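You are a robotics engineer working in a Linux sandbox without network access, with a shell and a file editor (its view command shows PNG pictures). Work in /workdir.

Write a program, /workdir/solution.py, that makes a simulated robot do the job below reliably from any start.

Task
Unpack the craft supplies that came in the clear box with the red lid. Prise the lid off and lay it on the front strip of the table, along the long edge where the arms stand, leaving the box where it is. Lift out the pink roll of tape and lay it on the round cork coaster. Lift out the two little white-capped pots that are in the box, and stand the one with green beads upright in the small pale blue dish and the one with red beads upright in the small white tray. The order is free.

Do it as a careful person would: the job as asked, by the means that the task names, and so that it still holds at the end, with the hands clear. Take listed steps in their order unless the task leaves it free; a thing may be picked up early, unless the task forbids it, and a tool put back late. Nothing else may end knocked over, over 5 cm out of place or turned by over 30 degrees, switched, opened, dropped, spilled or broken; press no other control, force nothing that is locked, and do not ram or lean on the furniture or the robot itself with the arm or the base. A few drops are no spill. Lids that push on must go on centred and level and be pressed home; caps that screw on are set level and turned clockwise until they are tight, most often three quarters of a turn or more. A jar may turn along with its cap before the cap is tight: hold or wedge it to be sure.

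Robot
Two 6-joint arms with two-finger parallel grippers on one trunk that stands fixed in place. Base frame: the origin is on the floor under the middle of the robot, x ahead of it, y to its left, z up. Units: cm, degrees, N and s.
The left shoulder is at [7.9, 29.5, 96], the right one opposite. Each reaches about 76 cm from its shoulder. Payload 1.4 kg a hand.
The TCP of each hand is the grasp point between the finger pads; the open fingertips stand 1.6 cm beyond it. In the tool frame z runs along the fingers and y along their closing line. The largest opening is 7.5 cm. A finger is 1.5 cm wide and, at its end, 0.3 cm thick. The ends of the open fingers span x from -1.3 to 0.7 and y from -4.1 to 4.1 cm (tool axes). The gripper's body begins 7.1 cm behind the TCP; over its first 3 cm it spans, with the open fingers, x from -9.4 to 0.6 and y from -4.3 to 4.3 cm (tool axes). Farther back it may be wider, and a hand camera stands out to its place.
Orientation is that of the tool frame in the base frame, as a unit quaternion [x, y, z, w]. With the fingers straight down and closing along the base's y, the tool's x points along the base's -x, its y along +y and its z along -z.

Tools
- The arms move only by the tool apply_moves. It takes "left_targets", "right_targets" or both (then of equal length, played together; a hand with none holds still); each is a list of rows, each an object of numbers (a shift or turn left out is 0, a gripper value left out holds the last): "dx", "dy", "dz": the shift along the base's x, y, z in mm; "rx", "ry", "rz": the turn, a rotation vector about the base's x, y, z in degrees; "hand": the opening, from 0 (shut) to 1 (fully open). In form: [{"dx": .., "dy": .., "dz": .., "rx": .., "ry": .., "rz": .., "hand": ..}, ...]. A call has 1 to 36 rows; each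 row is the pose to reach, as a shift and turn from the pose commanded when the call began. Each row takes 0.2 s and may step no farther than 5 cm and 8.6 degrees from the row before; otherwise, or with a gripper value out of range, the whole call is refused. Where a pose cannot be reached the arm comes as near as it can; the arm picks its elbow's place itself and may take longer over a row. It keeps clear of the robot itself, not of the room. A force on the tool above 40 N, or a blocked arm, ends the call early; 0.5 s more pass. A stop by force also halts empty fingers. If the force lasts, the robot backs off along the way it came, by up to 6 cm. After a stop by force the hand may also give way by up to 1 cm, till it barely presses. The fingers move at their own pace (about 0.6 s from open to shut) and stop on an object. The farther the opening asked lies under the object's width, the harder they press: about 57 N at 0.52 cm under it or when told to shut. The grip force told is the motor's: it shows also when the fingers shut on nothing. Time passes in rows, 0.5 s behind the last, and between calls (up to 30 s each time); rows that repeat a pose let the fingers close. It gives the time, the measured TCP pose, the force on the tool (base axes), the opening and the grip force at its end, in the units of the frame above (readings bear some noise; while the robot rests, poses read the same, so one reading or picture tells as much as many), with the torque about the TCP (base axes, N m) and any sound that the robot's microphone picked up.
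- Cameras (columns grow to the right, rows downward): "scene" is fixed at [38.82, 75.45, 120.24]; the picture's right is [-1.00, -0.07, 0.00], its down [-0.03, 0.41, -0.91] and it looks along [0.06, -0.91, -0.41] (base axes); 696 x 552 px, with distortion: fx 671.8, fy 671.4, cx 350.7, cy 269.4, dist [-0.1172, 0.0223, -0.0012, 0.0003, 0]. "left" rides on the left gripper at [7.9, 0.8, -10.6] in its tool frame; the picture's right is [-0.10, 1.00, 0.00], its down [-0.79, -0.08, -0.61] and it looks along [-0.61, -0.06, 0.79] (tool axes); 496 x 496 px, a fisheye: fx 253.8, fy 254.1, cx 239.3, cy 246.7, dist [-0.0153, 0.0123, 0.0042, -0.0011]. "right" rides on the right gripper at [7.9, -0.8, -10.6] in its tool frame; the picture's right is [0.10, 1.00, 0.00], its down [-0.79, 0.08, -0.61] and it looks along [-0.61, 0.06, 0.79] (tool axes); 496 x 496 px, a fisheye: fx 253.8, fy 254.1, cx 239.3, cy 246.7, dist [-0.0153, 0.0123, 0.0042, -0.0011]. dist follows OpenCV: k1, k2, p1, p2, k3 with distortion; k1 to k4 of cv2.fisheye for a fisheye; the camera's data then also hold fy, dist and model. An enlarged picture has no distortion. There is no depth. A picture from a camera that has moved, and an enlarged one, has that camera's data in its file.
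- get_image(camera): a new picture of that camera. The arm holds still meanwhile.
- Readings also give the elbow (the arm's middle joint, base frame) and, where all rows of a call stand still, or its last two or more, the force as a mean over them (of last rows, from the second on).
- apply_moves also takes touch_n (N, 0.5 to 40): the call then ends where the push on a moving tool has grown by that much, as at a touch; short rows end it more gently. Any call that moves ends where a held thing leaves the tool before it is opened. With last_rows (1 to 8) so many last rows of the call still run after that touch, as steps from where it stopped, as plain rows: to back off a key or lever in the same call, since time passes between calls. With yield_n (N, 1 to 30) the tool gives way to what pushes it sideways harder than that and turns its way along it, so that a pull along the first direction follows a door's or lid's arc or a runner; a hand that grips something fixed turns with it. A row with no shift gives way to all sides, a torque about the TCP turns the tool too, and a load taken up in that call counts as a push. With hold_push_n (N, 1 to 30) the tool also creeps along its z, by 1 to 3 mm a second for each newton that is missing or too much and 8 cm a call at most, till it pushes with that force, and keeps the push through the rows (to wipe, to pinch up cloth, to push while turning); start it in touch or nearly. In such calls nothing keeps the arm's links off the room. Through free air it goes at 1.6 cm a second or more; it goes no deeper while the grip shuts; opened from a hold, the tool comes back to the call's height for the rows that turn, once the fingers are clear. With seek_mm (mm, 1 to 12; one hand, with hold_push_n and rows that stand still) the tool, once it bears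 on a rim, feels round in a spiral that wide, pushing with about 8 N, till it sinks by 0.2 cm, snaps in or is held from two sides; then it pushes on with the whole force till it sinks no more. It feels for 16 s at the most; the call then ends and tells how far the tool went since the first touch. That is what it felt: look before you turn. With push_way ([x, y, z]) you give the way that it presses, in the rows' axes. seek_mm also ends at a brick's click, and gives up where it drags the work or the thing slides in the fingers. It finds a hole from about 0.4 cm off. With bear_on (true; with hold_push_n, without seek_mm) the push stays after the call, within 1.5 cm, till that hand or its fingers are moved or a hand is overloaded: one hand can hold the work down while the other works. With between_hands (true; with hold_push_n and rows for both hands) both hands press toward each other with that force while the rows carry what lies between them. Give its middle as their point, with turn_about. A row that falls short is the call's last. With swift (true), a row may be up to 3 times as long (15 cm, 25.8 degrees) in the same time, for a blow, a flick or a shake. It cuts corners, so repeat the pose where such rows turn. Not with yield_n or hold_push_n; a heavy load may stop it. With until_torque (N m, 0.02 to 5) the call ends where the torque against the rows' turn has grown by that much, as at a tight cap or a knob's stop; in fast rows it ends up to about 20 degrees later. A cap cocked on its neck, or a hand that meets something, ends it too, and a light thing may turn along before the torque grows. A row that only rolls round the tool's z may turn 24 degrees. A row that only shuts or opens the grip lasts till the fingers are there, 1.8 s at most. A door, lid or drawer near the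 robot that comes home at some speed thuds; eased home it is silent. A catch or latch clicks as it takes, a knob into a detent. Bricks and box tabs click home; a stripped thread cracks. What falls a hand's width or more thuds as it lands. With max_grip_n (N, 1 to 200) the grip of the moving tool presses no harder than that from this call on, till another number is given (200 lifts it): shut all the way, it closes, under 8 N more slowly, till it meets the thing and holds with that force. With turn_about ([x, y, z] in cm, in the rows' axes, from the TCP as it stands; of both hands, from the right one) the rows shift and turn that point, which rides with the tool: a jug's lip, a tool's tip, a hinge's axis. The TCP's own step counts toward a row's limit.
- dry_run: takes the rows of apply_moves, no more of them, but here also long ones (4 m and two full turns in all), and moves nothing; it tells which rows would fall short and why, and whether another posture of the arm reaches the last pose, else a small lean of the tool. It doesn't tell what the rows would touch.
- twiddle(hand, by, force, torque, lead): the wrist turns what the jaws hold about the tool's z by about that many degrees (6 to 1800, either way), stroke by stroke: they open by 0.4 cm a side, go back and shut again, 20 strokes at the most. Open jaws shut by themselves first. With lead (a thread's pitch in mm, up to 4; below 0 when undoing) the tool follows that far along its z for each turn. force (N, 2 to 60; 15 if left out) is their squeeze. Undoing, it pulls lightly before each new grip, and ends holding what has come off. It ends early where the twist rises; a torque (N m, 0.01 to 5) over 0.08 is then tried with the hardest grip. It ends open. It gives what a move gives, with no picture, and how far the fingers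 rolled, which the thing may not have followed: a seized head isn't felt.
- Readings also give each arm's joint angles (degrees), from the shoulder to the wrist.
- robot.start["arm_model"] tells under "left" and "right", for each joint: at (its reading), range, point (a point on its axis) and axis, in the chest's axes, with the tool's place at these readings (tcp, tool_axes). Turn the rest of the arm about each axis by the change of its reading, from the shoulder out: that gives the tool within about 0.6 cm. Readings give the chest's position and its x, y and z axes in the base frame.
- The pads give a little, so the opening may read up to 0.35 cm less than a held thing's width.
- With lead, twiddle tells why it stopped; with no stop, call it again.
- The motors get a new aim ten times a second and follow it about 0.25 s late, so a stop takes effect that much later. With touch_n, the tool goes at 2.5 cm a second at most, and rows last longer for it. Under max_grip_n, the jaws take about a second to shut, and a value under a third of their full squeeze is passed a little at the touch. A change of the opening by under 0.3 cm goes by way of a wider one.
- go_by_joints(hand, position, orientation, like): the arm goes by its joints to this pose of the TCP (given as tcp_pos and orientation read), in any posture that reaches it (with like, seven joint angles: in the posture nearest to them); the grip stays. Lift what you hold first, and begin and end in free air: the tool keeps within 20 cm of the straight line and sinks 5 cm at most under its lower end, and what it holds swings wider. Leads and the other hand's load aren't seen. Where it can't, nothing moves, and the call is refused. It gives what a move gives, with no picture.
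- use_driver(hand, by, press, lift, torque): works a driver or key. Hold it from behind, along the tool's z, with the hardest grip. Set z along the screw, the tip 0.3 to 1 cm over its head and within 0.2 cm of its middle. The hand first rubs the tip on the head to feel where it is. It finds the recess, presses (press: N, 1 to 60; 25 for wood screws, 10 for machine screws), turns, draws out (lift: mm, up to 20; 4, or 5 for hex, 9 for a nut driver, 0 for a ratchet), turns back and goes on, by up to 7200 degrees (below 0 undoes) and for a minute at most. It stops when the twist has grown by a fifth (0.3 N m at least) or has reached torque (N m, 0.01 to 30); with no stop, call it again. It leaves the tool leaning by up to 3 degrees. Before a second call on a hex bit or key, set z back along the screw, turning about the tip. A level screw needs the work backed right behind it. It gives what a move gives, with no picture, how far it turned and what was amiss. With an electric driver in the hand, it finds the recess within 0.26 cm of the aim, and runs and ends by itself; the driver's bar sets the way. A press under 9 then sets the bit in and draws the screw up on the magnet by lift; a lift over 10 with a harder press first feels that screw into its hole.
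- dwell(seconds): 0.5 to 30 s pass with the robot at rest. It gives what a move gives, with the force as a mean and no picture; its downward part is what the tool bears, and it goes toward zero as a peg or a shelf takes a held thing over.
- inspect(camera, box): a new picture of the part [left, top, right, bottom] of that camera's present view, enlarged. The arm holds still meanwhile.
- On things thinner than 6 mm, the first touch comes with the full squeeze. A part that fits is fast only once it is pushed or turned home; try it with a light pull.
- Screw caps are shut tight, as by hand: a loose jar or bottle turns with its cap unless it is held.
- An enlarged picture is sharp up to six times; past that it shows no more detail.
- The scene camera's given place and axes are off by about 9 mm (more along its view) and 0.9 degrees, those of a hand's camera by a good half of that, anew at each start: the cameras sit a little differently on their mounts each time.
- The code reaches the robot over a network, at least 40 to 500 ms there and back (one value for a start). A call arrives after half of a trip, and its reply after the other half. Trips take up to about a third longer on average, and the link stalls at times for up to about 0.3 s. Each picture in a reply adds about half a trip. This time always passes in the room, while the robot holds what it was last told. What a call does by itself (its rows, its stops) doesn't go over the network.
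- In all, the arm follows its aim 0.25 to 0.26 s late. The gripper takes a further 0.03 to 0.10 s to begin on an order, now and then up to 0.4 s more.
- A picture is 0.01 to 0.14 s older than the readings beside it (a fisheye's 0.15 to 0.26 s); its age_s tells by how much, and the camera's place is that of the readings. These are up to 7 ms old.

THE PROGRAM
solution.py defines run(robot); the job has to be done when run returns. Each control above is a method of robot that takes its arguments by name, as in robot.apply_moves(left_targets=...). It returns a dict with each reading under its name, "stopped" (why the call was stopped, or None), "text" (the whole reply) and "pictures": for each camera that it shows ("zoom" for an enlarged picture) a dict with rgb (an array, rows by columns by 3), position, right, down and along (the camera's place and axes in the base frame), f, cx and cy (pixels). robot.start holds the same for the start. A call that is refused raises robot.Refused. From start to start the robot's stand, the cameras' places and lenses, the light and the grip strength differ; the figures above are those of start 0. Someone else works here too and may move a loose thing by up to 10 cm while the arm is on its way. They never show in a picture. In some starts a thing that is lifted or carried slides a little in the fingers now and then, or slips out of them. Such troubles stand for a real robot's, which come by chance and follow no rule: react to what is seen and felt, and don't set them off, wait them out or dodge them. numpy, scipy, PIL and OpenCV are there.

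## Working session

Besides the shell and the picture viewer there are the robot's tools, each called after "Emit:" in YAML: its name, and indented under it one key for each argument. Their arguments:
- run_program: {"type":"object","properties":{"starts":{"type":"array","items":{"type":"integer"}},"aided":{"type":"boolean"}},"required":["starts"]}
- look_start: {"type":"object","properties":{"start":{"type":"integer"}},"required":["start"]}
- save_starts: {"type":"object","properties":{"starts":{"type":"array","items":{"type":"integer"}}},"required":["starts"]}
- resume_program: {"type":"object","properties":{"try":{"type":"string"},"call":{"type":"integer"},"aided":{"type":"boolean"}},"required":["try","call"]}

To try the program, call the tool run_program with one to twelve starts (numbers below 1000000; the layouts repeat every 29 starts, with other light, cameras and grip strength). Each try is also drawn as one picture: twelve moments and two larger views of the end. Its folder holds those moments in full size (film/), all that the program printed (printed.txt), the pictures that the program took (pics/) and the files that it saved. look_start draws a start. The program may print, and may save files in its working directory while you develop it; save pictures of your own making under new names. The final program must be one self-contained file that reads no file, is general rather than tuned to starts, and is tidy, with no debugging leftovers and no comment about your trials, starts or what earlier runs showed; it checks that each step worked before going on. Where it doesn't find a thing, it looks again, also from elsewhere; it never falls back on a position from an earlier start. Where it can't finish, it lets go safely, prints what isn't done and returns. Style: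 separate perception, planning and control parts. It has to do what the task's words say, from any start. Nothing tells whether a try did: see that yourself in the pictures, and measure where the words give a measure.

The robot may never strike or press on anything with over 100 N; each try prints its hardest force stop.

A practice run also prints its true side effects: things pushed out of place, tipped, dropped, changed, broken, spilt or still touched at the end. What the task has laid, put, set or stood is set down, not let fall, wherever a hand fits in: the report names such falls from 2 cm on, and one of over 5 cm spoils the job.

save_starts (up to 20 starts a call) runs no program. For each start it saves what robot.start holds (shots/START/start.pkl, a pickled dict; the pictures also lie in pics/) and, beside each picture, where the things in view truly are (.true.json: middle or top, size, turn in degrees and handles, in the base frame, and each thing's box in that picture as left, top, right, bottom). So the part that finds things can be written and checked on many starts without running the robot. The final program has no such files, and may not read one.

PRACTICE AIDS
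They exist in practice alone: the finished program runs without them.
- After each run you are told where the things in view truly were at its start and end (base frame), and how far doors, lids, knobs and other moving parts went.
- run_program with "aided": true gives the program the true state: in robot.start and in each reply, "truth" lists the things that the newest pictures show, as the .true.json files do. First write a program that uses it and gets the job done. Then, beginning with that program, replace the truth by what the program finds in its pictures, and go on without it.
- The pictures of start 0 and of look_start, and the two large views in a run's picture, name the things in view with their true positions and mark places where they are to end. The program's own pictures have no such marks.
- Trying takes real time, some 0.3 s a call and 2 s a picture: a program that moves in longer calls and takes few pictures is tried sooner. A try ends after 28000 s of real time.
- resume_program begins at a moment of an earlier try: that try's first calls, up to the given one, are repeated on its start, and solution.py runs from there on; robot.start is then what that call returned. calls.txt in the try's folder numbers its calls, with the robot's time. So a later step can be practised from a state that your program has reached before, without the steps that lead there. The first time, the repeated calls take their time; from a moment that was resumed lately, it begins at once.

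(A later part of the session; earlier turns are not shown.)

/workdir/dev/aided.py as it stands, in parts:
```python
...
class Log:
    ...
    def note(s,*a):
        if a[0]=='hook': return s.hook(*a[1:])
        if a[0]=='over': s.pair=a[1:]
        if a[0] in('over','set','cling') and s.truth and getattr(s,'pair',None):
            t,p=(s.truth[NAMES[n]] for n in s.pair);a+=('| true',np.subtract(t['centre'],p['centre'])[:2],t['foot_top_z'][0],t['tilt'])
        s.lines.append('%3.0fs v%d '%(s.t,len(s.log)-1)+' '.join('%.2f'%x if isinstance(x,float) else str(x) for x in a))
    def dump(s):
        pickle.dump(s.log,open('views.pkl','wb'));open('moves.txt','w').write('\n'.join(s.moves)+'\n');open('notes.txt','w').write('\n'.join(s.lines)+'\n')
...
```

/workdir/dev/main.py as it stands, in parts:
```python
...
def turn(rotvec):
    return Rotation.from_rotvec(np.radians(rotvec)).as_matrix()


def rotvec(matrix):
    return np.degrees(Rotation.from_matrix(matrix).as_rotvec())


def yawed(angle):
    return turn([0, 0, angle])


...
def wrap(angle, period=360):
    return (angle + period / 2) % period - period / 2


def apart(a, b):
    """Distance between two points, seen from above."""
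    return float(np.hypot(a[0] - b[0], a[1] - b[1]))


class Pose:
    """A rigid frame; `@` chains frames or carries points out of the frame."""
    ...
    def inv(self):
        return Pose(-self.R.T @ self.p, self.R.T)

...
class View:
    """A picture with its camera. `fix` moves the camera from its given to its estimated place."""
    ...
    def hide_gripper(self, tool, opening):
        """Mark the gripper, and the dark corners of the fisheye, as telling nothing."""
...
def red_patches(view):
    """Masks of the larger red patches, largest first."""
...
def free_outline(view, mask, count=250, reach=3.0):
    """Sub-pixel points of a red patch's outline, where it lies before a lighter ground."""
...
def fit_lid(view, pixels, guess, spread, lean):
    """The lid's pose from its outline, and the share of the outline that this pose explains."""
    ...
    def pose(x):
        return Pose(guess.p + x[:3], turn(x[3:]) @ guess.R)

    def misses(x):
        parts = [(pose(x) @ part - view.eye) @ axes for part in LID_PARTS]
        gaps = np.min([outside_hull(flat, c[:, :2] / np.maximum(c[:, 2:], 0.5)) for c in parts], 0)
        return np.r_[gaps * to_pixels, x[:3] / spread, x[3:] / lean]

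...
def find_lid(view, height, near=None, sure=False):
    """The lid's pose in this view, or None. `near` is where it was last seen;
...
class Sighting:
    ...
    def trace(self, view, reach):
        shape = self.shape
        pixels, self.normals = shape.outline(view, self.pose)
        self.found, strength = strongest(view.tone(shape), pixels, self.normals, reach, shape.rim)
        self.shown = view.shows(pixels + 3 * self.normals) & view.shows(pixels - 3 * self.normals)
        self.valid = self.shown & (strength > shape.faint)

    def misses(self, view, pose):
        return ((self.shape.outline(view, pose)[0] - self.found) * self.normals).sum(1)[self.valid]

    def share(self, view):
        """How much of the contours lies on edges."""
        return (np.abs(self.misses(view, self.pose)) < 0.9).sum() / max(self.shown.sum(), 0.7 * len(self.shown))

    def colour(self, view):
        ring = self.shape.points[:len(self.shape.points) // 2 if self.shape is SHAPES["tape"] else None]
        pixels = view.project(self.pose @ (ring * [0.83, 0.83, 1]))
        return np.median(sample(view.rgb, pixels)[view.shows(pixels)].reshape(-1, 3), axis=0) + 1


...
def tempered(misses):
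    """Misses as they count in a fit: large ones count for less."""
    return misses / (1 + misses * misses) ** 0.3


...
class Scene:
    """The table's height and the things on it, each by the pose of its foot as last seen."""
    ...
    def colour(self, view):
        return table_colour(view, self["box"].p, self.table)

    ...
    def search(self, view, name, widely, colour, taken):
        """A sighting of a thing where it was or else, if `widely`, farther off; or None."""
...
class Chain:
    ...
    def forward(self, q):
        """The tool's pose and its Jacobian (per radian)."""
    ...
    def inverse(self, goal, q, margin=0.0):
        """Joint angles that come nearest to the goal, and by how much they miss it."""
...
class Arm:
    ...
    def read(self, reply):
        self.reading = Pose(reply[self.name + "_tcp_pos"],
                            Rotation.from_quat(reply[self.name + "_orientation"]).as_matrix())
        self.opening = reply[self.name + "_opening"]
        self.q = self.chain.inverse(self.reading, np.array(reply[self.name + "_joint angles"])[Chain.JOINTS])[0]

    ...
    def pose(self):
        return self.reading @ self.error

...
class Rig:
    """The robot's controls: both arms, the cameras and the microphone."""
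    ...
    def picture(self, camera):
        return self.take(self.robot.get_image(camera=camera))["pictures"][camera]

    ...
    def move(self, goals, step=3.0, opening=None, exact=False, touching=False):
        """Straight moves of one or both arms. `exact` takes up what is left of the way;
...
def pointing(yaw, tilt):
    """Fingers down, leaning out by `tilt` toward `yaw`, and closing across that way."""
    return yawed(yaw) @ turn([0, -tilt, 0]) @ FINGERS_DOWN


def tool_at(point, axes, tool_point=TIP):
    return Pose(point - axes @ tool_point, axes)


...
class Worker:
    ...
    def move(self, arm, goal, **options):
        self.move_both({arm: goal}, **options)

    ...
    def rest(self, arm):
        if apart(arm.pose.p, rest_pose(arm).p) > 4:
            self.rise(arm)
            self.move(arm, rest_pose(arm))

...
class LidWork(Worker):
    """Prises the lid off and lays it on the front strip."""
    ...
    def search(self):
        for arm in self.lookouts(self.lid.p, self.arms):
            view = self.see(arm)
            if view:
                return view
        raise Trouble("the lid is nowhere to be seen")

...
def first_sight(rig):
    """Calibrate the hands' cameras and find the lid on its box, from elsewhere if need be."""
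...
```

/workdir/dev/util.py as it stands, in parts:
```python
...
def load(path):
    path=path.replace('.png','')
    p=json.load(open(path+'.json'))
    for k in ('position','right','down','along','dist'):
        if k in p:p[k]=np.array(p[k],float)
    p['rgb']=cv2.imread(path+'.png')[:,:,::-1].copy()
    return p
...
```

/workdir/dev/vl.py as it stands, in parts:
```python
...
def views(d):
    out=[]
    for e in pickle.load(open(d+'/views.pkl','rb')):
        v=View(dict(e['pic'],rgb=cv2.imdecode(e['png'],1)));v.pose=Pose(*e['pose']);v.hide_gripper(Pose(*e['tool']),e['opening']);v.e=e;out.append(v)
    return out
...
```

```bash
cd /workdir && cat dev/calib.py dev/vl.py dev/det.py dev/show.py dev/replay.py; sed -n 70,140p runs/026_start102/notes.txt | cut -c1-200
```

```text
from det import *
NAMES.pop('lid');G={};V={}
for d in sys.argv[1:]:
    V[d]=vs=views(d)
    for k,v in enumerate(vs):
        tr=v.e['truth']
        if tr['lid']['centre'][2]>77 or v.e['tool'][0][2]-v.e['table']<8: continue
        sc=Scene(v.e['table']);ts={n:tr.get(NAMES[n]) for n in SHAPES}
        sc.things={n:Pose([*t['centre'][:2],t['foot_top_z'][0]-74+sc.table],yawed(t['yaw'])) for n,t in ts.items() if t and t['foot_top_z'][0]<74.7 and t['tilt']<2}
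        held=[n for n in PLACES if n not in sc.things]
        if held: continue
        true=dict(sc.things);col=sc.colour(v);g=[]
        for n in true:
            if n=='box':continue
            s=sc.search(v,n,False,col,[])
            if s and apart(s.pose.p,true[n].p)<2.2 and s.shown.mean()>.9: g.append((n,s,true[n].p))
        if len(g)>=4:G[d,k]=g
print(len(G))
def shape(n,p):
    kind='pot' if n in POTS else n;sh=SHAPES[n];P=sh.points.copy();r=np.linalg.norm(P[:,:2],axis=1)
    if kind=='pot': P[:,:2]*=(1+p[0]/r)[:,None];P[:,2]+=p[1]
    if kind=='tape': P[:,:2]*=(1+np.where(r>1.8,p[2],p[3])/r)[:,None];P[:,2]+=p[4]
    if kind=='dish': P[:,:2]*=(1+p[5]/r)[:,None];P[:,2]+=p[6]
    if kind=='coaster': P[:,:2]*=(1+p[7]/r)[:,None]
    if kind=='tray': P[:,0]*=1+p[8]/4.28;P[:,1]*=1+p[9]/2.28;P[:,2]+=p[10]
    s=copy(sh);s.points=P;return s
def res(key,cam,p):
    v=V[key[0]][key[1]];p0=Pose(*v.e['pose']);v.pose=Pose(p0.p+cam[:3],turn(cam[3:6])@p0.R);r=[]
    for j,(n,s,foot) in enumerate(G[key]):
        px,nr=shape(n,p).outline(v,Pose(foot+np.r_[cam[6+2*j:8+2*j],0],yawed(s.pose.yaw+cam[5]*(n=='tray'))))
        r.append(tempered(((px-s.found)*s.normals).sum(1)[s.valid]/.7))
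    return np.concatenate(r+[cam[6:]/0.02])
p=np.zeros(11);cams={k:np.zeros(6+2*len(g)) for k,g in G.items()}
for it in range(4):
    H=np.eye(11)*25;b=-25*p
    for key in G:
        cams[key]=c=least_squares(lambda c:res(key,c,p),cams[key],max_nfev=15).x;r=res(key,c,p)
        Jp=np.array([(res(key,c,p+1e-3*e)-r)/1e-3 for e in np.eye(11)]).T;Jc=np.array([(res(key,c+1e-3*e,p)-r)/1e-3 for e in np.eye(len(c))]).T
        Jp=Jp-Jc@np.linalg.lstsq(Jc,Jp,rcond=None)[0];H+=Jp.T@Jp;b-=Jp.T@r
    p=p+np.linalg.solve(H,b);print(p)
print('cap r,h; tape ro,ri,h; dish r,h; coaster r; tray x,y,h')
import sys;sys.path[:0]=['/workdir/dev','/workdir']
from aided import *
from mont import mont
def views(d):
    out=[]
    for e in pickle.load(open(d+'/views.pkl','rb')):
        v=View(dict(e['pic'],rgb=cv2.imdecode(e['png'],1)));v.pose=Pose(*e['pose']);v.hide_gripper(Pose(*e['tool']),e['opening']);v.e=e;out.append(v)
    return out
def bgr(v,g=.8):return (255*(v.rgb[:,:,::-1]/255)**g).astype(np.uint8).copy()
import sys;sys.path.insert(0,'/workdir/dev')
from vl import *
import time,json
cv2.setNumThreads(1)
NAMES['box']='food box'
def one(d):
    out=[]
    for k,v in enumerate(views(d)):
        if k<10: continue
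        col=table_colour(v,v.e['box'][0],v.e['table'])
        for n,sh in SHAPES.items():
            t=v.e['truth'].get(NAMES[n])
            if not t or t['tilt']>5: continue
            foot=np.r_[t['centre'][:2],t['foot_top_z'][0]-74+v.e['table']]
            if foot[2]-v.e['table']>1 or v.e['tool'][0][2]-v.e['table']<7: continue
            vis=v.shows(sh.outline(v,Pose(foot,yawed(t['yaw'])))[0]).mean();el=-unit(foot+sh.top*UP-v.eye)[2]
            main.DEBUG.clear();t0=time.time()
            ss=list(sightings_of(v,sh,foot,12,range(0,180,6),col))
            out.append((d,k,n,vis,el,[(x[1].p-foot,x[1].yaw,x[2],x[3],redness(v,x[1]) if sh is POT else 0) for x in main.DEBUG],foot,t['yaw'],time.time()-t0))
    return out
if __name__=='__main__':
    from multiprocessing import Pool
    out=sum(Pool(2).map(one,['runs/019_start0','runs/019_start1']+['runs/020_start%d'%k for k in (3,4,6,8)]),[])
    pickle.dump(out,open('/tmp/det.pkl','wb'))
from det import *
# usage: show.py cols scale run:view ...
ims=[];C={}
for a in sys.argv[3:]:
    d,ks=a.split(':');d='runs/'+d;vs=C.setdefault(d,views(d))
    for k in map(int,ks.split(',')):
        im=bgr(vs[k]);cv2.putText(im,d[5:]+' v%d'%k,(5,20),0,.6,(0,255,255),2);ims.append(im)
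mont(ims,'/tmp/m.png',int(sys.argv[1]),float(sys.argv[2]))
from det import *
def one(d):
    vs=views(d);sc=Scene(vs[10].e['table']);sc.things['box']=Pose(*vs[10].e['box']);err={};L=[]
    for k,v in enumerate(vs):
        if k<10 or v.e['tool'][0][2]-sc.table<7: continue
        cam=v.e['cam'];T0=Pose(*v.e['tool']);T=T0@err.get(cam,Pose());v.pose=T@T0.inv()@v.pose
        tr={n:v.e['truth'].get(NAMES[n]) for n in SHAPES}
        held=next((n for n in('green','red','tape') if tr[n] and tr[n]['foot_top_z'][0]>75.2),None)
        if held: sc.things[held]=Pose(sc.floor(sc[dict(green='dish',red='tray',tape='coaster')[held]].p))
        want=set(SHAPES) if k<11 else [n for n in SHAPES if n not in sc.things]
        t0=time.time();fix,seen=sc.update(v,T.p,want,held)
        if k==10 and {'green','red'}<=seen:
            r=[beads(v,sc[n].p,sc.colour(v)) for n in POTS]
            if r[0][0]>r[1][0]:sc.swap_pots()
            L.append(str(np.array(r)))
        err[cam]=T0.inv()@fix@T
        ns=[n for n in seen if tr[n]]+['box']*(k==10)
        s=''
        if len(ns)>=2:
            A=np.array([complex(*sc[n].p[:2]) for n in ns]);B=np.array([complex(*tr[n]['centre'][:2]) for n in ns]);a=A-A.mean();b=B-B.mean();r=(a.conj()*b).sum();r/=abs(r)
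            s=' '.join('%s%.2f'%(n[:2],x) for n,x in sorted(zip(ns,abs(a*r-b))))
        else: s=str(ns)
        L.append('%s %d %s %.1fs %s %s | %s'%(d[-1],k,cam[0],time.time()-t0,((fix@T).p-T.p).round(1),rotvec(fix.R).round(0),s))
    return L
from multiprocessing import Pool
for L in Pool(2).map(one,sys.argv[1:]):print('\n'.join(L))
171s v29 look left ['tape'] [-0.05  0.31  0.18] [ 1.13 -0.89 -0.71]
171s v29 plan tape right 109.86 20.00
178s v30 look right ['dish', 'green', 'tape', 'tray'] [0.11 2.27 0.12] [ 2.41  1.14 -0.77]
183s v31 look right ['dish', 'green', 'tape'] [-0.03  0.09  0.08] [0.67 0.7  0.97]
187s v31    TRUE pot of green drills [42.0, -0.7, 75.8] -78.00 87
187s v31 down [0.84 0.55 3.04] room 1.05
187s v31 PRINT A step failed: the fingers met something on their way down to the tape
193s v32 look right ['coaster', 'green', 'tape'] [-1.59  0.47 -0.32] [-3.97  4.19  0.62]
201s v33 look left ['coaster', 'dish', 'green', 'tray'] [-0.75  0.18 -1.38] [0.05 2.68 0.34]
209s v34 look right ['coaster', 'dish', 'green', 'tray'] [-0.18 -0.29  0.03] [ 1.4  -0.86 -0.37]
215s v35 look left ['dish', 'green', 'tray'] [ 0.78 -0.39  0.96] [-1.75 -2.28  0.97]
221s v36 look right ['coaster', 'tape'] [-0.43  0.01  0.14] [ 0.53 -0.49 -0.01]
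226s v37 look left ['tape', 'tray'] [0.28 0.35 0.17] [ 0.25  1.05 -0.23]
226s v37 plan green right 19.86 20.00
233s v38 look right ['coaster', 'dish', 'red', 'tape', 'tray'] [ 0.72 -0.08 -0.29] [-1.01  0.3   0.22]
235s v39 look right ['coaster', 'dish', 'red', 'tape', 'tray'] [-0.03  0.1  -0.09] [-0.35  0.12  0.14]
244s v40 look left ['dish', 'tray'] [-0.91  0.22 -2.07] [ 1.82  2.59 -0.35]
252s v41 look right ['coaster', 'dish', 'red', 'tray'] [-0.04  0.01  0.1 ] [0.86 0.13 0.12]
259s v42 look left ['coaster', 'dish', 'red', 'tray'] [ 0.7  -0.48  0.89] [-0.7  -1.59  0.95]
265s v43 look right ['coaster', 'dish', 'red', 'tape'] [-0.35  0.28  0.57] [-1.02  0.08 -0.05]
270s v44 look left ['dish', 'red', 'tape', 'tray'] [0.43 0.13 0.72] [-0.55 -1.55  0.07]
270s v44 PRINT A step failed: not seen: green
277s v45 look right ['coaster', 'dish', 'green', 'tape', 'tray'] [ 0.37 -0.21 -0.6 ] [-0.08 -0.18 -0.14]
285s v46 look left ['coaster', 'dish', 'green', 'tray'] [-0.66  0.4  -1.5 ] [ 1.64  1.56 -0.35]
292s v47 look right ['coaster', 'dish', 'green', 'tray'] [-0.09  0.22  0.09] [ 0.83 -0.22  0.16]
299s v48 look left ['dish', 'tray'] [ 0.62 -0.31  1.08] [-2.54 -2.37  1.68]
305s v49 look right ['coaster', 'tape'] [-0.37 -0.15  0.1 ] [ 0.75 -0.58 -0.18]
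310s v50 look left ['green', 'tape', 'tray'] [0.5  0.18 0.28] [ 1.15  1.68 -1.26]
310s v50 plan tape right 94.86 15.00
317s v51 look right ['dish', 'green', 'tape', 'tray'] [0.44 1.46 0.02] [1.84 0.94 0.18]
319s v52 look right ['dish', 'green', 'tape'] [-0.13  0.12  0.07] [0.07 0.23 0.62]
323s v52 down [-0.13  0.09  0.1 ] room 0.86
325s v52 grip 0.99
328s v52    TRUE food box [40.6, -1.9, 77.0] 6.00 0
328s v52    TRUE pot of red drills [46.2, -2.1, 76.6] -85.00 0
328s v52 plan coaster right 19.41 15.00
334s v53 look right ['coaster', 'dish'] [-0.8   0.35 -0.13] [-2.08  1.81  1.6 ]
337s v54 look right ['coaster'] [ 0.13 -0.05 -0.1 ] [ 0.28  1.16 -0.28]
339s v54 over tape coaster | true [ 0.2 -0.1] 75.90 1
341s v54    TRUE roll of washi tape [53.2, -15.1, 75.3] -162.00 1
341s v54 set [-0.01 -0.04 -0.19] | true [ 0.2 -0.1] 74.50 1
345s v56 cling -0.04 [0.17 0.05 1.69] | true [ 0.2 -0.2] 74.50 0
347s v57 look right ['coaster', 'dish', 'tape'] [-0.2  -0.04 -0.02] [-0.45 -0.77 -0.61]
350s v58 look right ['coaster', 'dish', 'green', 'tape', 'tray'] [-0.2  -0.42 -0.11] [-0.59  0.27 -0.56]
359s v59 look left ['dish', 'tray'] [-0.9   0.29 -1.97] [ 1.96  1.86 -0.03]
366s v60 look right ['coaster', 'dish', 'green', 'tape', 'tray'] [0.04 0.23 0.05] [ 0.59 -0.23 -0.1 ]
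374s v61 look left ['coaster', 'dish', 'green', 'tray'] [ 0.87 -0.41  1.38] [-1.35 -2.01  1.18]
380s v62 look right ['coaster', 'dish', 'green', 'tape'] [-0.36  0.36  0.47] [-0.78 -0.41 -0.56]
386s v63 look left ['dish', 'green', 'tray'] [ 0.21 -0.03  0.53] [-0.15 -0.58 -0.09]
386s v63 plan green right 4.86 20.00
393s v64 look right ['coaster', 'dish', 'red', 'tape', 'tray'] [ 0.36 -0.61 -0.63] [-0.33  0.11 -0.79]
395s v65 look right ['coaster', 'dish', 'red', 'tape', 'tray'] [ 0.08  0.   -0.1 ] [0.53 0.45 0.83]
404s v66 look left ['dish', 'tray'] [-0.58  0.51 -2.22] [ 1.98  2.21 -1.15]
412s v67 look right ['coaster', 'dish', 'red', 'tape', 'tray'] [-0.08  0.26  0.25] [0.61 0.22 0.1 ]
419s v68 look left ['dish', 'red', 'tray'] [ 0.83 -0.7   1.45] [-1.02 -2.17  2.25]
424s v69 look right ['coaster', 'dish', 'red', 'tape'] [-0.29  0.53  0.46] [-0.91 -0.44 -0.84]
430s v70 look left ['dish', 'red', 'tray'] [ 0.32 -0.06  0.2 ] [-0.65 -0.82 -0.39]
430s v70 PRINT A step failed: not seen: green
436s v71 look right ['coaster', 'dish', 'green', 'tape', 'tray'] [ 0.35 -0.57 -0.48] [0.46 0.09 1.11]
439s v72 look right ['tray'] [ 0.01 -0.11  0.  ] [-0.63  0.22  0.4 ]
442s v73 look right ['coaster', 'dish', 'tape', 'tray'] [ 0.04  0.6  -0.03] [ 1.06 -0.46 -0.16]
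450s v74 look left ['dish', 'green', 'tray'] [-0.73  0.23 -1.4 ] [ 1.78  3.02 -0.05]
456s v75 look right ['coaster', 'dish', 'green', 'tape'] [-0.3   0.14  0.66] [-1.09 -0.01 -1.17]
462s v76 look left ['tray'] [ 0.57 -0.06  0.82] [-3.19 -4.74  0.76]
462s v76 plan green right 19.86 20.00
470s v77 look right ['coaster', 'dish', 'red', 'tape', 'tray'] [ 0.65 -0.53 -0.78] [ 0.19 -0.6  -0.41]
473s v78 look right ['coaster', 'dish', 'red', 'tape', 'tray'] [-0.04 -0.14  0.  ] [0.09 1.2  1.23]
481s v79 look left ['red', 'tray'] [-1.27  0.62 -1.73] [4.83 2.55 0.21]
489s v80 look right ['coaster', 'dish', 'red', 'tape', 'tray'] [0.11 0.28 0.19] [ 0.45  0.15 -0.03]
496s v81 look left ['coaster', 'dish', 'red', 'tray'] [ 0.96 -0.2  -0.02] [-2.46  2.76  0.05]
503s v82 look right ['coaster', 'dish', 'red', 'tape'] [-0.42  0.2   0.39] [-0.84 -0.37 -0.23]
```

```bash
cd /workdir && cat > dev/truecam.py <<'EOF'
from det import *
import os
LN='lid'
def truecam(v):
    """true camera pose from true things"""
    tr=v.e['truth'];dz=v.e['table']-74;P0=Pose(*v.e['pose'])
    lid=tr.get('lid')
    if lid and lid['centre'][2]>79 and lid['centre'][2]<80.3 and lid['tilt']<1:
        l=find_lid(v,lid['centre'][2]+dz)
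        if l is None: return None
        for _ in range(2):l=Pose(*(lambda p:(p.p,p.R))(fit_lid(v,free_outline(v,red_patches(v)[0]),l,50,50)[0]))
        if abs(wrap(l.yaw-lid['yaw']))>90:l=l@Pose([0,0,0],yawed(180))
        return Pose(lid['centre'],yawed(lid['yaw']))@l.inv()@P0,'lid'
    if v.e['tool'][0][2]-v.e['table']<7: return None
    ts={n:tr.get(NAMES[n]) for n in SHAPES if n!='box'}
    true={n:Pose([*t['centre'][:2],t['foot_top_z'][0]],yawed(t['yaw'])) for n,t in ts.items() if t and t['foot_top_z'][0]<74.7 and t['tilt']<2}
    # start from the run's own frame
    th={n:Pose(*p) for n,p in v.e['things'].items() if n in ('coaster','dish','tray')}
    off=np.mean([true[n].p-th[n].p for n in th if n in true],axis=0) if th else np.array([0,0,-dz])
    v.pose=Pose(P0.p+off,P0.R)
    sc=Scene(74.);sc.things=dict(true);sc.things['box']=Pose([*tr['food box']['centre'][:2],74]);col=sc.colour(v);g=[]
    for n in true:
        s=sc.search(v,n,False,col,[])
        if s and apart(s.pose.p,true[n].p)<(2.3 if n in POTS else 4) and s.shown.mean()>.7:
            s.trace(v,3);g.append((s,true[n]))
    if len(g)<3 or np.linalg.svd(np.array([t.p for s,t in g])[:,:2]-np.mean([t.p[:2] for s,t in g],0))[1][1]<4: return None
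    P1=v.pose
    def res(c):
        v.pose=Pose(P1.p+c[:3],turn(c[3:6])@P1.R)
        return np.concatenate([tempered(s.misses(v,Pose(t.p+np.r_[c[6+2*j:8+2*j],0],t.R))/.7) for j,(s,t) in enumerate(g)]+[c[6:]/0.01])
    def res0(c):
        v.pose=Pose(P1.p+c[:3],turn(c[3:6])@P1.R)
        return np.concatenate([s.misses(v,t) for s,t in g])
    c=np.r_[least_squares(res0,np.zeros(6),loss='soft_l1').x,np.zeros(2*len(g))]
    c=least_squares(res,c,max_nfev=15).x;res(c)
    for s,t in g:s.pose=t;s.trace(v,3)
    c=least_squares(res,c,max_nfev=15).x;res(c)
    if np.mean([s.share(v) for s,t in g])<.6:return None
    return v.pose,len(g)
def one(d):
    if os.path.exists(d+'/true.pkl'):return
    out=[]
    for k,v in enumerate(views(d)[:70]):
        T=Pose(*v.e['tool']);cam=T.inv()@Pose(*v.e['pose'])
        try:r=truecam(v)
        except Exception as e:print(d,k,e);r=None
        if r:
            t=r[0]@cam.inv();out.append(dict(k=k,arm=v.e['cam'],true=(t.p,t.R),read=v.e['read'],est=v.e['tool'],cam=(cam.p,cam.R),how=r[1],opening=v.e['opening']))
    pickle.dump(out,open(d+'/true.pkl','wb'))
if __name__=='__main__':
    from multiprocessing import Pool
    Pool(2).map(one,sys.argv[1:],1)
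EOF
time python dev/truecam.py runs/026_start102 runs/026_start104 runs/026_start101 runs/024_start* runs/023_start* 2>&1 | tail
cat > dev/t.py <<'EOF'
from det import *
st=pickle.load(open('/workdir/shots/0/start.pkl','rb'));A={n:Arm(n,st) for n in('left','right')}
for d in sys.argv[1:]:
    print(d)
    for n in A:
      for e in pickle.load(open(d+'/true.pkl','rb'))[:40]:
        if e['arm']!=n:continue
        t,r=Pose(*e['true']),Pose(*e['read']);q=A[n].chain.inverse(r,A[n].chain.rest)[0]
        print('%2d'%e['k'],n[0],'%3s'%e['how'],r.p.round(0),'dp',(t.p-r.p).round(1),'dR',rotvec(t.R@r.R.T).round(1),'q',q.round(0))
EOF
python dev/t.py runs/026_start102 runs/026_start101
```

```text
runs/026_start102
 0 l lid [43.  5. 87.] dp [ 1.  -0.2 -1.2] dR [ 3.4 -0.3  0.8] q [ 11.  47. 104. -10.  13.  39.]
 2 l lid [40.  5. 85.] dp [ 1.5 -0.  -1. ] dR [ 3.2 -0.1  1.1] q [ 12.  50. 118. -48.  13.  60.]
 1 r lid [ 42. -12.  87.] dp [ 0.4 -1.4  0.5] dR [ 2.6 -0.8  0.3] q [  1.  42. 111.   1.  11.  25.]
 3 r lid [41. -9. 83.] dp [ 0.5 -1.5  0.5] dR [ 2.3 -0.5  0.8] q [  6.  47. 111.  -6.  14.  28.]
 4 r lid [ 32. -16.  92.] dp [ 0.1 -1.   0.7] dR [2.5 3.9 2.9] q [ 27.  11. 105.  60.  94.  28.]
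 5 r lid [41. -6. 87.] dp [ 0.  -0.7  0.5] dR [1.  2.3 2.4] q [33. 44. 68. 65. 94. 29.]
 6 r lid [41. -6. 83.] dp [-0.  -0.6  0.4] dR [1.1 2.4 2.7] q [32. 47. 72. 60. 92. 28.]
runs/026_start101
 0 l lid [46. 12. 85.] dp [-0.8  1.6  0.6] dR [-0.6 -2.9  0. ] q [ 2. 57. 84. 35. 10.  4.]
 2 l lid [47.  8. 83.] dp [-0.9  1.5  0.9] dR [-0.6 -2.6 -1. ] q [ 7. 57. 93.  0. 13. 34.]
 4 l lid [36. 15. 91.] dp [-1.  -0.6  0.2] dR [-4.1 -5.6  2.6] q [24. 20. 96. 59. 92. 26.]
 5 l lid [49.  4. 86.] dp [ 1.9 -2.   4.3] dR [-7.2 -9.5  1.6] q [30. 74. 14. 87. 92. 23.]
 6 l lid [37. 14. 92.] dp [-1.8 -0.5 -0.5] dR [-2.6 -4.6  2.1] q [26. 27. 84. 69. 94. 28.]
 7 l lid [38. 14. 92.] dp [-2.  -0.3 -0.6] dR [-4.  -7.4  1.7] q [25. 29. 81. 70. 93. 27.]
 9 l lid [38. 14. 92.] dp [-1.5 -0.5 -0.2] dR [-2.9 -5.5  1.8] q [25. 31. 79. 72. 93. 27.]
10 l lid [38. 14. 92.] dp [-1.7 -0.4 -0.4] dR [-4.4 -7.9  1.6] q [25. 27. 83. 69. 93. 27.]
12 l lid [38. 14. 93.] dp [-1.4 -0.5 -0.6] dR [-2.3 -4.5  1.8] q [25. 32. 76. 75. 93. 27.]
13 l lid [38. 14. 92.] dp [-1.4 -0.6 -0.6] dR [-2.2 -3.8  1.7] q [24. 27. 83. 70. 93. 27.]
14 l lid [38. 14. 92.] dp [-1.7 -0.5 -0.7] dR [-1.7 -3.9  1.9] q [25. 27. 84. 69. 93. 27.]
 1 r lid [46. -6. 85.] dp [ 0.6 -0.  -0.6] dR [-1.5  1.8 -1.3] q [ 10.  52. 101. -18.  15.  47.]
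 3 r lid [45. -6. 84.] dp [ 0.6  0.  -0.6] dR [-1.5  1.7 -1.5] q [ 10.  54. 100. -22.  12.  46.]
real	1m7.674s
user	2m3.033s
sys	0m2.367s
```

```bash
cd /workdir && cat > dev/exp.py <<'EOF'
import aided,main,time
from aided import *
def job(robot):
    rig=Rig(robot);lid=first_sight(rig);scene=Scene(74.);scene.things['box']=Pose([*lid.p[:2],74],lid.R)
    main.note('hook',rig,scene)
    w=LidWork(rig,scene,lid);arm=rig.arms[0]
    A=tool_at(np.array([40,12,90.]),pointing(0,5))
    w.rest(rig.arms[1])
    for d in ([8,0,0],[-8,0,0],[0,8,0],[0,-8,0],[0,0,6],[0,0,-4]):
        w.move(arm,Pose(A.p+d,A.R),step=2.5);w.move(arm,A,step=2.5);r0=arm.reading
        pics=[rig.picture('left') for _ in range(3)]
        robot.dwell(seconds=1);pics.append(rig.picture('left'))
        out=[]
        for p in pics:
            v=View(p,r0@arm.mount@r0.inv());v.hide_gripper(r0,arm.opening);l=find_lid(v,79.9)
            out.append('age %.2f cam %s lid %s %s'%(p['age_s'],np.array(p['position']),l.p,rotvec(l.R).round(1)))
        main.note(d,arm.q.round(1),'\n   '+'\n   '.join(out))
def run(robot):aided.run(robot,job)
EOF
cat > solution.py <<'EOF'
import sys;sys.path.insert(0,'/workdir/dev')
from exp import run
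EOF
```

```text
(no output)
```

Emit:
run_program:
  starts: [101]
  aided: true

```text
start 101: the program ran to its end; ended at 35 s after 43 calls; force stops 0; side effects: none; picture: runs/027_start101/film.png
truly, at the start (base frame, cm): food box middle [46.0, 2.0, 77.0], turned 0.0 degrees; roll of washi tape middle [41.5, 2.0, 75.1], turned -90.0 degrees; round cork coaster middle [58.0, -10.0, 74.2], turned -90.0 degrees; pot of green drills middle [46.2, 2.0, 76.6], turned -90.0 degrees; small glazed dish middle [60.2, 2.2, 74.8], turned -90.0 degrees; pot of red drills middle [50.8, 2.0, 76.6], turned -90.0 degrees; white drill tray middle [62.0, 13.5, 74.5], turned -96.0 degrees; lid middle [46.0, 2.0, 79.9], turned 0.0 degrees; pink drill pen middle [57.0, 12.5, 74.6], turned -87.0 degrees; multi-placer of the pink drill pen middle [57.3, 6.5, 74.4], turned -87.0 degrees; lid of the clear wax pot middle [59.8, 24.0, 75.4], turned -90.0 degrees; piece of pink wax middle [59.8, 24.0, 74.8], turned -40.0 degrees; clear wax pot middle [59.8, 24.0, 74.7], turned -90.0 degrees; blue drill pen middle [58.5, -30.0, 74.6], turned -102.0 degrees; lid of the clear wax pot middle [61.5, 28.5, 75.4], turned -90.0 degrees; piece of pink wax middle [61.5, 28.5, 74.8], turned -65.0 degrees
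truly, at the end (base frame, cm): food box middle [46.0, 2.0, 77.0], turned 0.0 degrees; roll of washi tape middle [41.5, 2.0, 75.1], turned -90.0 degrees; round cork coaster middle [58.0, -10.0, 74.2], turned -90.0 degrees; pot of green drills middle [46.2, 2.0, 76.6], turned -90.0 degrees; small glazed dish middle [60.2, 2.2, 74.8], turned -90.0 degrees; pot of red drills middle [50.8, 2.0, 76.6], turned -90.0 degrees; white drill tray middle [62.0, 13.5, 74.5], turned -96.0 degrees; lid middle [46.0, 2.0, 79.9], turned 0.0 degrees; pink drill pen middle [57.0, 12.5, 74.6], turned -87.0 degrees; multi-placer of the pink drill pen middle [57.3, 6.5, 74.4], turned -87.0 degrees; lid of the clear wax pot middle [59.8, 24.0, 75.4], turned -90.0 degrees; piece of pink wax middle [59.8, 24.0, 74.8], turned -40.0 degrees; clear wax pot middle [59.8, 24.0, 74.7], turned -90.0 degrees; lid of the clear wax pot middle [61.5, 28.5, 75.4], turned -90.0 degrees; piece of pink wax middle [61.5, 28.5, 74.8], turned -65.0 degrees; clear wax pot middle [61.5, 28.5, 74.7], turned -90.0 degrees
```

```bash
cd /workdir && cat runs/027_start101/notes.txt | cut -c1-200
```

```text
  0s v-1 mount [ 0.46  0.29 -0.2 ] 0.12
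  0s v-1 mount [-0.4   0.    0.46] 0.14
  7s v-1 [8, 0, 0] [25.9 30.  81.5 64.4 91.9 25.7] 
   age 0.21 cam [ 30.69  13.09 101.02] lid [46.44  2.47 79.23] [ 2.5  1.9 -1.6]
   age 0.20 cam [ 30.61  13.14 100.96] lid [46.22  2.57 79.03] [ 2.7  2.1 -1.7]
   age 0.21 cam [ 30.78  13.05 101.1 ] lid [46.29  2.55 79.08] [ 2.6  2.1 -1.6]
   age 0.21 cam [ 30.79  13.03 101.12] lid [45.57  2.94 78.48] [ 3.3  3.1 -1.6]
 13s v-1 [-8, 0, 0] [26.1 29.6 80.9 64.6 92.1 26.4] 
   age 0.20 cam [ 30.9   12.74 101.55] lid [45.67  3.14 78.38] [ 3.   3.  -1.2]
   age 0.20 cam [ 30.9   12.74 101.55] lid [45.68  3.13 78.38] [ 2.9  3.  -1.2]
   age 0.21 cam [ 30.9   12.74 101.55] lid [45.68  3.13 78.38] [ 2.8  2.9 -1.2]
   age 0.20 cam [ 30.9   12.74 101.56] lid [45.68  3.13 78.39] [ 2.9  3.  -1.2]
 18s v-1 [0, 8, 0] [26.4 30.  80.6 64.8 92.4 26.1] 
   age 0.20 cam [ 30.91  12.69 101.45] lid [45.58  3.03 78.37] [ 3.   2.9 -1.4]
   age 0.20 cam [ 30.9   12.69 101.46] lid [45.56  3.05 78.39] [ 3.   3.  -1.5]
   age 0.19 cam [ 30.9   12.7  101.46] lid [45.56  3.06 78.39] [ 3.   3.  -1.5]
   age 0.20 cam [ 30.91  12.69 101.46] lid [45.57  3.05 78.39] [ 3.1  3.1 -1.5]
 23s v-1 [0, -8, 0] [25.9 31.1 78.9 65.8 92.1 26. ] 
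   age 0.20 cam [ 31.33  12.69 101.54] lid [45.65  3.16 78.46] [ 3.   3.  -1.3]
   age 0.21 cam [ 31.33  12.68 101.54] lid [45.64  3.16 78.44] [ 2.9  2.8 -1.2]
   age 0.20 cam [ 31.33  12.68 101.54] lid [45.65  3.16 78.45] [ 2.9  2.9 -1.2]
   age 0.19 cam [ 31.33  12.69 101.54] lid [45.65  3.16 78.45] [ 2.9  2.9 -1.3]
 28s v-1 [0, 0, 6] [26.  30.1 78.8 66.  92.  26. ] 
   age 0.19 cam [ 31.19  12.73 102.14] lid [45.6  3.2 78.4] [ 2.9  3.  -1.3]
   age 0.20 cam [ 31.18  12.72 102.14] lid [45.59  3.19 78.4 ] [ 3.   3.  -1.3]
   age 0.21 cam [ 31.18  12.72 102.14] lid [45.59  3.19 78.4 ] [ 2.9  3.  -1.3]
   age 0.20 cam [ 31.18  12.72 102.13] lid [45.59  3.18 78.4 ] [ 3.   3.1 -1.3]
 33s v-1 [0, 0, -4] [26.2 30.6 79.8 65.4 92.  26. ] 
   age 0.21 cam [ 31.09  12.67 101.49] lid [45.57  3.02 78.47] [ 2.9  2.9 -1.4]
   age 0.20 cam [ 31.11  12.69 101.48] lid [45.61  3.04 78.46] [ 3.   3.  -1.4]
   age 0.20 cam [ 31.11  12.69 101.48] lid [45.61  3.04 78.45] [ 2.9  2.9 -1.4]
   age 0.20 cam [ 31.11  12.69 101.49] lid [45.62  3.04 78.43] [ 2.8  2.9 -1.4]
```

```bash
cd /workdir && cat > dev/t2.py <<'EOF'
from truecam import *
vs=views('runs/026_start102')
v=vs[8];tr=v.e['truth']
print({n:(tr[NAMES[n]]['centre'],tr[NAMES[n]]['foot_top_z'],tr[NAMES[n]]['tilt']) for n in NAMES});print(v.e['things'])
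for k in (8,9,15,17):print(truecam(vs[k]))
EOF
python dev/t2.py; python - <<'EOF'
import pickle,glob
for f in sorted(glob.glob('/workdir/runs/*/true.pkl')):print(f,[(e['k'],e['how']) for e in pickle.load(open(f,'rb')) if e['how']!='lid'])
EOF
```

```text
{'green': ([40.6, -2.7, 76.6], [74.4, 78.9], 0), 'red': ([45.1, -2.2, 76.6], [74.4, 78.9], 0), 'tape': ([35.9, -3.1, 75.1], [74.4, 75.9], 0), 'dish': ([55.2, -2.8, 74.8], [74.0, 75.6], 0), 'tray': ([57.0, 8.5, 74.5], [74.0, 75.1], 0), 'coaster': ([53.0, -15.0, 74.2], [74.0, 74.5], 0), 'box': ([40.3, -2.5, 77.0], [74.0, 80.1], 0), 'lid': ([32.3, -19.8, 75.3], [74.0, 76.7], 3)}
{'box': (array([40.56, -0.64, 74.82]), array([[ 1.  , -0.08,  0.  ],
       [ 0.08,  1.  ,  0.  ],
       [ 0.  ,  0.  ,  1.  ]]))}
None
None
None
None
/workdir/runs/023_start5/true.pkl []
/workdir/runs/023_start9/true.pkl []
/workdir/runs/024_start10/true.pkl []
/workdir/runs/024_start11/true.pkl []
/workdir/runs/024_start12/true.pkl []
/workdir/runs/024_start13/true.pkl []
/workdir/runs/024_start15/true.pkl []
/workdir/runs/024_start18/true.pkl []
/workdir/runs/026_start101/true.pkl []
/workdir/runs/026_start102/true.pkl []
/workdir/runs/026_start104/true.pkl []
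```

```bash
cd /workdir && cat > dev/t2.py <<'EOF'
import truecam as tc,inspect
from truecam import *
src=inspect.getsource(tc.truecam).replace("    if len(g)<3 or","    print(len(g),[s.pose.p-t.p for s,t in g])\n    if len(g)<3 or").replace("    if np.mean([s.share","    print(c,[s.share(v) for s,t in g])\n    if np.mean([s.share")
exec(src)
vs=views('runs/026_start102')
for k in (8,15):print(truecam(vs[k]))
EOF
python dev/t2.py
```

```text
4 [array([-0.6 ,  1.63,  0.  ]), array([-0.05,  1.74,  0.  ]), array([-0.67,  2.35,  0.  ]), array([-0.56,  2.41,  0.  ])]
[  0.16   2.55 -17.13  -3.92 -25.22 -12.11  -0.    -0.    -0.     0.     0.    -0.     0.    -0.  ] [np.float64(0.15625), np.float64(0.12280701754385964), np.float64(0.20833333333333334), np.float64(0.2)]
None
5 [array([-0.35, -0.04,  0.  ]), array([-0.17, -0.19,  0.  ]), array([-1.06, -0.11,  0.  ]), array([-0.03,  0.48,  0.  ]), array([0.05, 0.31, 0.  ])]
[-0.97  0.88 -3.79  3.77 -3.73 -7.37  0.   -0.   -0.    0.    0.   -0.   -0.   -0.    0.    0.  ] [np.float64(0.09375), np.float64(0.13793103448275862), np.float64(0.23404255319148937), np.float64(0.20833333333333334), np.float64(0.08333333333333333)]
None
```

```bash
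cd /workdir && python - <<'EOF'
s=open('dev/truecam.py').read()
s=s.replace("s.trace(v,3);g.append((s,true[n]))","s.trace(v,3);g.append((s,Pose(true[n].p,yawed(s.pose.yaw+(wrap(true[n].yaw-s.pose.yaw,180) if n=='tray' else 0)))))")
open('dev/truecam.py','w').write(s)
EOF
rm runs/*/true.pkl; time python dev/truecam.py runs/026_start102 runs/026_start104 runs/026_start101 runs/024_start* runs/023_start* 2>&1 | tail;  python dev/t.py runs/026_start102 runs/024_start12
```

```text
runs/026_start102
 0 l lid [43.  5. 87.] dp [ 1.  -0.2 -1.2] dR [ 3.4 -0.3  0.8] q [ 11.  47. 104. -10.  13.  39.]
 2 l lid [40.  5. 85.] dp [ 1.5 -0.  -1. ] dR [ 3.2 -0.1  1.1] q [ 12.  50. 118. -48.  13.  60.]
25 l   4 [54.  1. 95.] dp [-0.4  0.8 -1.1] dR [ 5.9  0.5 -1.7] q [31. 53. 37. 60. 94. 20.]
33 l   4 [57.  1. 93.] dp [-0.8  1.1 -1.9] dR [ 6.8  2.6 -1.7] q [29. 57. 33. 57. 94. 19.]
44 l   4 [42. 16. 94.] dp [-0.5  0.6 -0.5] dR [ 4.9  0.7 -1.6] q [20. 15. 98. 44. 91. 14.]
46 l   4 [57.  1. 93.] dp [-0.8  1.2 -2.2] dR [ 6.8  2.7 -1.7] q [30. 59. 30. 58. 95. 17.]
63 l   3 [43. 15. 93.] dp [-1.   0.4 -0.2] dR [ 5.6  0.6 -0.8] q [20. 17. 96. 44. 90. 13.]
 1 r lid [ 42. -12.  87.] dp [ 0.4 -1.4  0.5] dR [ 2.6 -0.8  0.3] q [  1.  42. 111.   1.  11.  25.]
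 3 r lid [41. -9. 83.] dp [ 0.5 -1.5  0.5] dR [ 2.3 -0.5  0.8] q [  6.  47. 111.  -6.  14.  28.]
 4 r lid [ 32. -16.  92.] dp [ 0.1 -1.   0.7] dR [2.5 3.9 2.9] q [ 27.  11. 105.  60.  94.  28.]
 5 r lid [41. -6. 87.] dp [ 0.  -0.7  0.5] dR [1.  2.3 2.4] q [33. 44. 68. 65. 94. 29.]
 6 r lid [41. -6. 83.] dp [-0.  -0.6  0.4] dR [1.1 2.4 2.7] q [32. 47. 72. 60. 92. 28.]
 8 r   4 [41. -2. 92.] dp [ 0.  -0.7 -0.2] dR [-0.8  3.   2.8] q [40. 30. 80. 49. 99. 19.]
15 r   5 [40. -2. 93.] dp [-0.1 -0.8 -0.3] dR [-0.6  2.4  2.7] q [40. 28. 82. 49. 98. 19.]
16 r   4 [38. -1. 87.] dp [ 0.1 -0.8 -0.3] dR [-0.2  1.7  2.4] q [42. 28. 96. 34. 88. -6.]
18 r   4 [38. -1. 87.] dp [-0.  -0.6 -0.1] dR [-0.1  1.7  2.7] q [42. 27. 97. 34. 88. -6.]
20 r   4 [38. -1. 87.] dp [-0.  -0.6 -0.2] dR [-0.3  1.7  2.6] q [41. 27. 97. 33. 87. -6.]
22 r   4 [38. -1. 87.] dp [-0.  -0.6 -0.3] dR [-0.2  1.6  2.7] q [42. 27. 97. 33. 87. -6.]
24 r   5 [40. -1. 93.] dp [-0.2 -0.5 -0.3] dR [-0.8  2.4  3. ] q [41. 27. 83. 48. 98. 21.]
26 r   4 [ 50. -16.  93.] dp [-0.4 -0.6 -0.2] dR [0.6 1.9 3.1] q [18. 31. 78. 48. 94. 10.]
34 r   4 [ 53. -16.  93.] dp [-0.1 -0.6 -0.3] dR [1.  2.1 3.1] q [17. 37. 67. 53. 94. 10.]
38 r   5 [47. -1. 87.] dp [-0.  -1.  -0.2] dR [0.3 2.4 2.8] q [36. 45. 69. 47. 98. 17.]
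39 r   5 [46. -1. 93.] dp [ 0.1 -0.9 -0.3] dR [-0.   2.7  3. ] q [37. 41. 61. 58. 98. 19.]
41 r   4 [ 56. -15.  93.] dp [-0.1 -0.6 -0.3] dR [1.  1.9 3.1] q [17. 49. 46. 63. 94. 11.]
43 r   4 [ 42. -19.  93.] dp [-0.4 -0.5 -0.2] dR [0.9 2.1 2.8] q [ 18.  13. 103.  43.  95.  11.]
45 r   5 [43. -2. 92.] dp [-0.  -0.9 -0.2] dR [-0.3  2.6  2.9] q [39. 33. 74. 51. 98. 21.]
47 r   4 [ 53. -16.  93.] dp [-0.1 -0.5 -0.3] dR [0.9 2.1 3.1] q [18. 39. 65. 54. 94. 11.]
51 r   4 [37. -0. 87.] dp [ 0.2 -0.8 -0. ] dR [0.4 2.5 2.5] q [ 43.  34.  85.  49.  78. -48.]
58 r   5 [46. -2. 93.] dp [-0.1 -0.9 -0.3] dR [-0.   2.5  3.3] q [37. 40. 62. 58. 99. 21.]
60 r   5 [ 56. -15.  93.] dp [-0.3 -0.7 -0.3] dR [0.8 1.9 3.1] q [18. 48. 47. 62. 95. 12.]
62 r   4 [ 42. -20.  93.] dp [-0.5 -0.5 -0.3] dR [1.1 1.4 2.9] q [ 17.  13. 103.  43.  95.  11.]
65 r   5 [45. -1. 92.] dp [-0.1 -1.  -0.4] dR [-0.1  2.5  3.1] q [37. 40. 64. 56. 97. 20.]
67 r   5 [ 55. -15.  93.] dp [-0.3 -0.6 -0.3] dR [0.8 1.9 3.1] q [17. 48. 49. 62. 95. 11.]
69 r   4 [ 41. -19.  92.] dp [-0.4 -0.6 -0.2] dR [1.1 1.6 3.1] q [ 18.  12. 105.  42.  96.  11.]
runs/024_start12
 0 l lid [44. 15. 87.] dp [0.8 0.8 0.5] dR [ 2.3  3.1 -2. ] q [-2. 50. 94. 34. 10.  2.]
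 2 l lid [46. 14. 83.] dp [ 0.3  0.6 -0.1] dR [1.1 2.  0.4] q [-0. 59. 86. 33.  8. -1.]
 4 l lid [37. 21. 92.] dp [-0.7  0.2  1.3] dR [3.3 0.1 1.7] q [15. 17. 97. 60. 90. 13.]
 5 l lid [47. 11. 86.] dp [0.1 0.6 0.2] dR [1.4 0.6 1.2] q [22. 53. 54. 71. 87. 20.]
 6 l lid [46. 11. 84.] dp [-0.1  0.6  0.1] dR [1.  0.5 1.1] q [23. 53. 60. 66. 89. 22.]
 8 l   6 [46.  7. 92.] dp [-0.1  0.7 -0.4] dR [1.4 0.6 0.8] q [31. 35. 72. 53. 94. 12.]
12 l   4 [60.  7. 86.] dp [-0.9  0.6 -1.1] dR [1.5 1.9 1.1] q [22. 73. 18. 62. 86. -3.]
13 l   3 [60.  7. 82.] dp [-0.4  0.7 -0.4] dR [1.1 1.4 0.8] q [23. 71. 29. 53. 88. -3.]
16 l   5 [60.  7. 88.] dp [-1.   0.9 -1.2] dR [1.8 2.1 1. ] q [23. 70. 20. 63. 88. -2.]
24 l   5 [51.  7. 88.] dp [-0.2  0.7 -0.2] dR [1.4 0.7 0.5] q [ 29.  47.  62.  54. 104.  40.]
29 l   6 [56.  2. 93.] dp [-0.2  0.7 -0.4] dR [1.4 0.8 1.2] q [30. 58. 31. 61. 95. 12.]
30 l   3 [51.  6. 87.] dp [-0.4  0.5 -0.3] dR [1.9 0.9 0.6] q [ 29.  43.  73.  42. 101.  27.]
 1 r lid [45. -3. 87.] dp [-0.3 -0.8  0.7] dR [-1.4  0.1  0.1] q [ 13.  51.  99. -16.  15.  48.]
 3 r lid [46.  0. 83.] dp [-0.6 -0.3  0.4] dR [-0.2 -0.1 -0.9] q [ 17.  60.  96. -40.  19.  64.]
real	0m55.825s
user	1m43.272s
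sys	0m2.246s
```

```bash
cd /workdir && cat > dev/fitmodel.py <<'EOF'
from det import *
import glob
st=pickle.load(open('/workdir/shots/0/start.pkl','rb'));A={n:Arm(n,st) for n in('left','right')}
def data(d,n):
    out=[]
    for e in pickle.load(open(d+'/true.pkl','rb')):
        if e['arm']==n and (e['how']!='lid' or e['k']<7 and e['k']!=4) and not ('101' in d and e['k']>3):
            r=Pose(*e['read']);out.append((A[n].chain.inverse(r,A[n].chain.rest)[0],r,Pose(*e['true']),e))
    return out
def model(ch,q,r,x):
    t=ch.forward(q+x[:6])[0];t0=ch.forward(q)[0]
    return Pose(r.p+t.p-t0.p,t.R@t0.R.T@r.R)@Pose(x[6:9],turn(x[9:12]))
def miss(ch,D,x):
    return np.array([np.r_[(t.p-m.p),rotvec(t.R@m.R.T)] for q,r,t,e in D for m in [model(ch,q,r,x)]])
if __name__=='__main__':
  for d in sorted(glob.glob('runs/*/true.pkl')):
    d=d[:-9]
    for n in A:
        D=data(d,n);ch=A[n].chain
        if len(D)<5:continue
        w=np.array([.25]*3+[.6]*3)
        x=least_squares(lambda x:np.r_[(miss(ch,D,x)/w).ravel(),x[:6]/2,x[6:9]/.15,x[9:]/.4],np.zeros(12),loss='soft_l1').x
        print(d[9:],n[0],len(D),'raw',np.sqrt((miss(ch,D,0*x)**2).mean(0)).round(1),'res',np.sqrt((miss(ch,D,x)**2).mean(0)).round(1),'dq',x[:6].round(1),x[6:].round(1))
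EOF
python dev/fitmodel.py
```

```text
start5 l 6 raw [0.6 0.6 0.4 0.6 2.8 0.8] res [0.3 0.5 0.4 0.3 0.5 0.4] dq [ 0.5 -1.2  1.5 -2.   0.7 -0.7] [ 0.4 -0.1 -0.3 -0.4 -0.4  0.1]
start9 r 8 raw [0.2 0.6 0.2 0.9 1.1 0.9] res [0.1 0.1 0.2 0.4 0.5 0.3] dq [-0.7  0.8 -1.2  2.1 -0.4 -1.4] [-0.   0.  -0.1 -0.1 -0.1 -0.1]
start10 l 11 raw [0.2 0.4 0.3 2.8 1.3 0.8] res [0.1 0.2 0.2 0.4 0.4 0.5] dq [ 0.6  0.2 -0.3  0.8  2.7 -0.8] [-0.  -0.1 -0.1 -0.1 -0.   0.1]
start11 l 9 raw [0.5 1.1 0.7 2.2 2.  0.5] res [0.2 0.2 0.3 0.5 0.6 0.6] dq [-0.8  1.6 -1.9  3.2  0.6 -1.1] [-0.  -0.1 -0.   0.   0.   0.1]
start12 l 11 raw [0.5 0.7 0.6 1.5 1.6 1.1] res [0.3 0.2 0.4 0.5 0.5 0.9] dq [-0.4  1.3 -1.9  2.6  1.   0.3] [ 0.1 -0.2 -0.1  0.1 -0.2  0. ]
start13 l 6 raw [0.2 1.1 0.4 0.9 2.7 2.4] res [0.1 0.4 0.2 0.3 0.5 0.4] dq [-1.4  0.   0.5  0.7 -1.8  2.2] [ 0.  -0.1 -0.2 -0.4 -0.2 -0. ]
start13 r 7 raw [0.2 0.1 0.2 0.3 2.2 1.3] res [0.1 0.1 0.1 0.5 0.3 0.3] dq [ 0.3 -0.6  0.9 -1.5  0.4 -1.3] [ 0.1  0.  -0.1  0.  -0.5 -0. ]
start15 r 7 raw [0.3 0.9 0.3 1.5 2.  2.1] res [0.1 0.1 0.2 0.5 0.3 0.4] dq [-1.5  1.  -1.6  2.6 -2.4 -3.3] [ 0.   0.  -0.1 -0.1 -0.1 -0.1]
start18 l 8 raw [0.1 0.4 0.2 0.4 0.8 1.4] res [0.1 0.2 0.1 0.5 0.5 0.4] dq [-0.4  0.2 -0.2  0.3  0.4  1. ] [ 0.1 -0.  -0.1  0.  -0.  -0. ]
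start102 l 7 raw [0.9 0.7 1.3 5.4 1.5 1.4] res [0.3 0.2 0.4 0.5 1.2 0.6] dq [-0.1  2.4 -3.   4.5  2.4 -3.4] [ 0.  -0.5 -0.  -0.8 -0.1  0.2]
start102 r 26 raw [0.2 0.8 0.3 1.  2.1 2.8] res [0.1 0.2 0.1 0.3 0.4 0.2] dq [-1.5  0.7 -0.6  1.6 -2.6 -3.5] [-0.1  0.1 -0.1 -0.2 -0.1 -0.1]
start104 l 6 raw [0.7 0.9 0.4 2.7 3.9 1. ] res [0.3 0.7 0.2 1.  0.7 0.6] dq [-0.  -2.1  2.9 -4.5 -0.9 -0.8] [ 0.8  0.  -0.1 -0.  -0.2  0. ]
```

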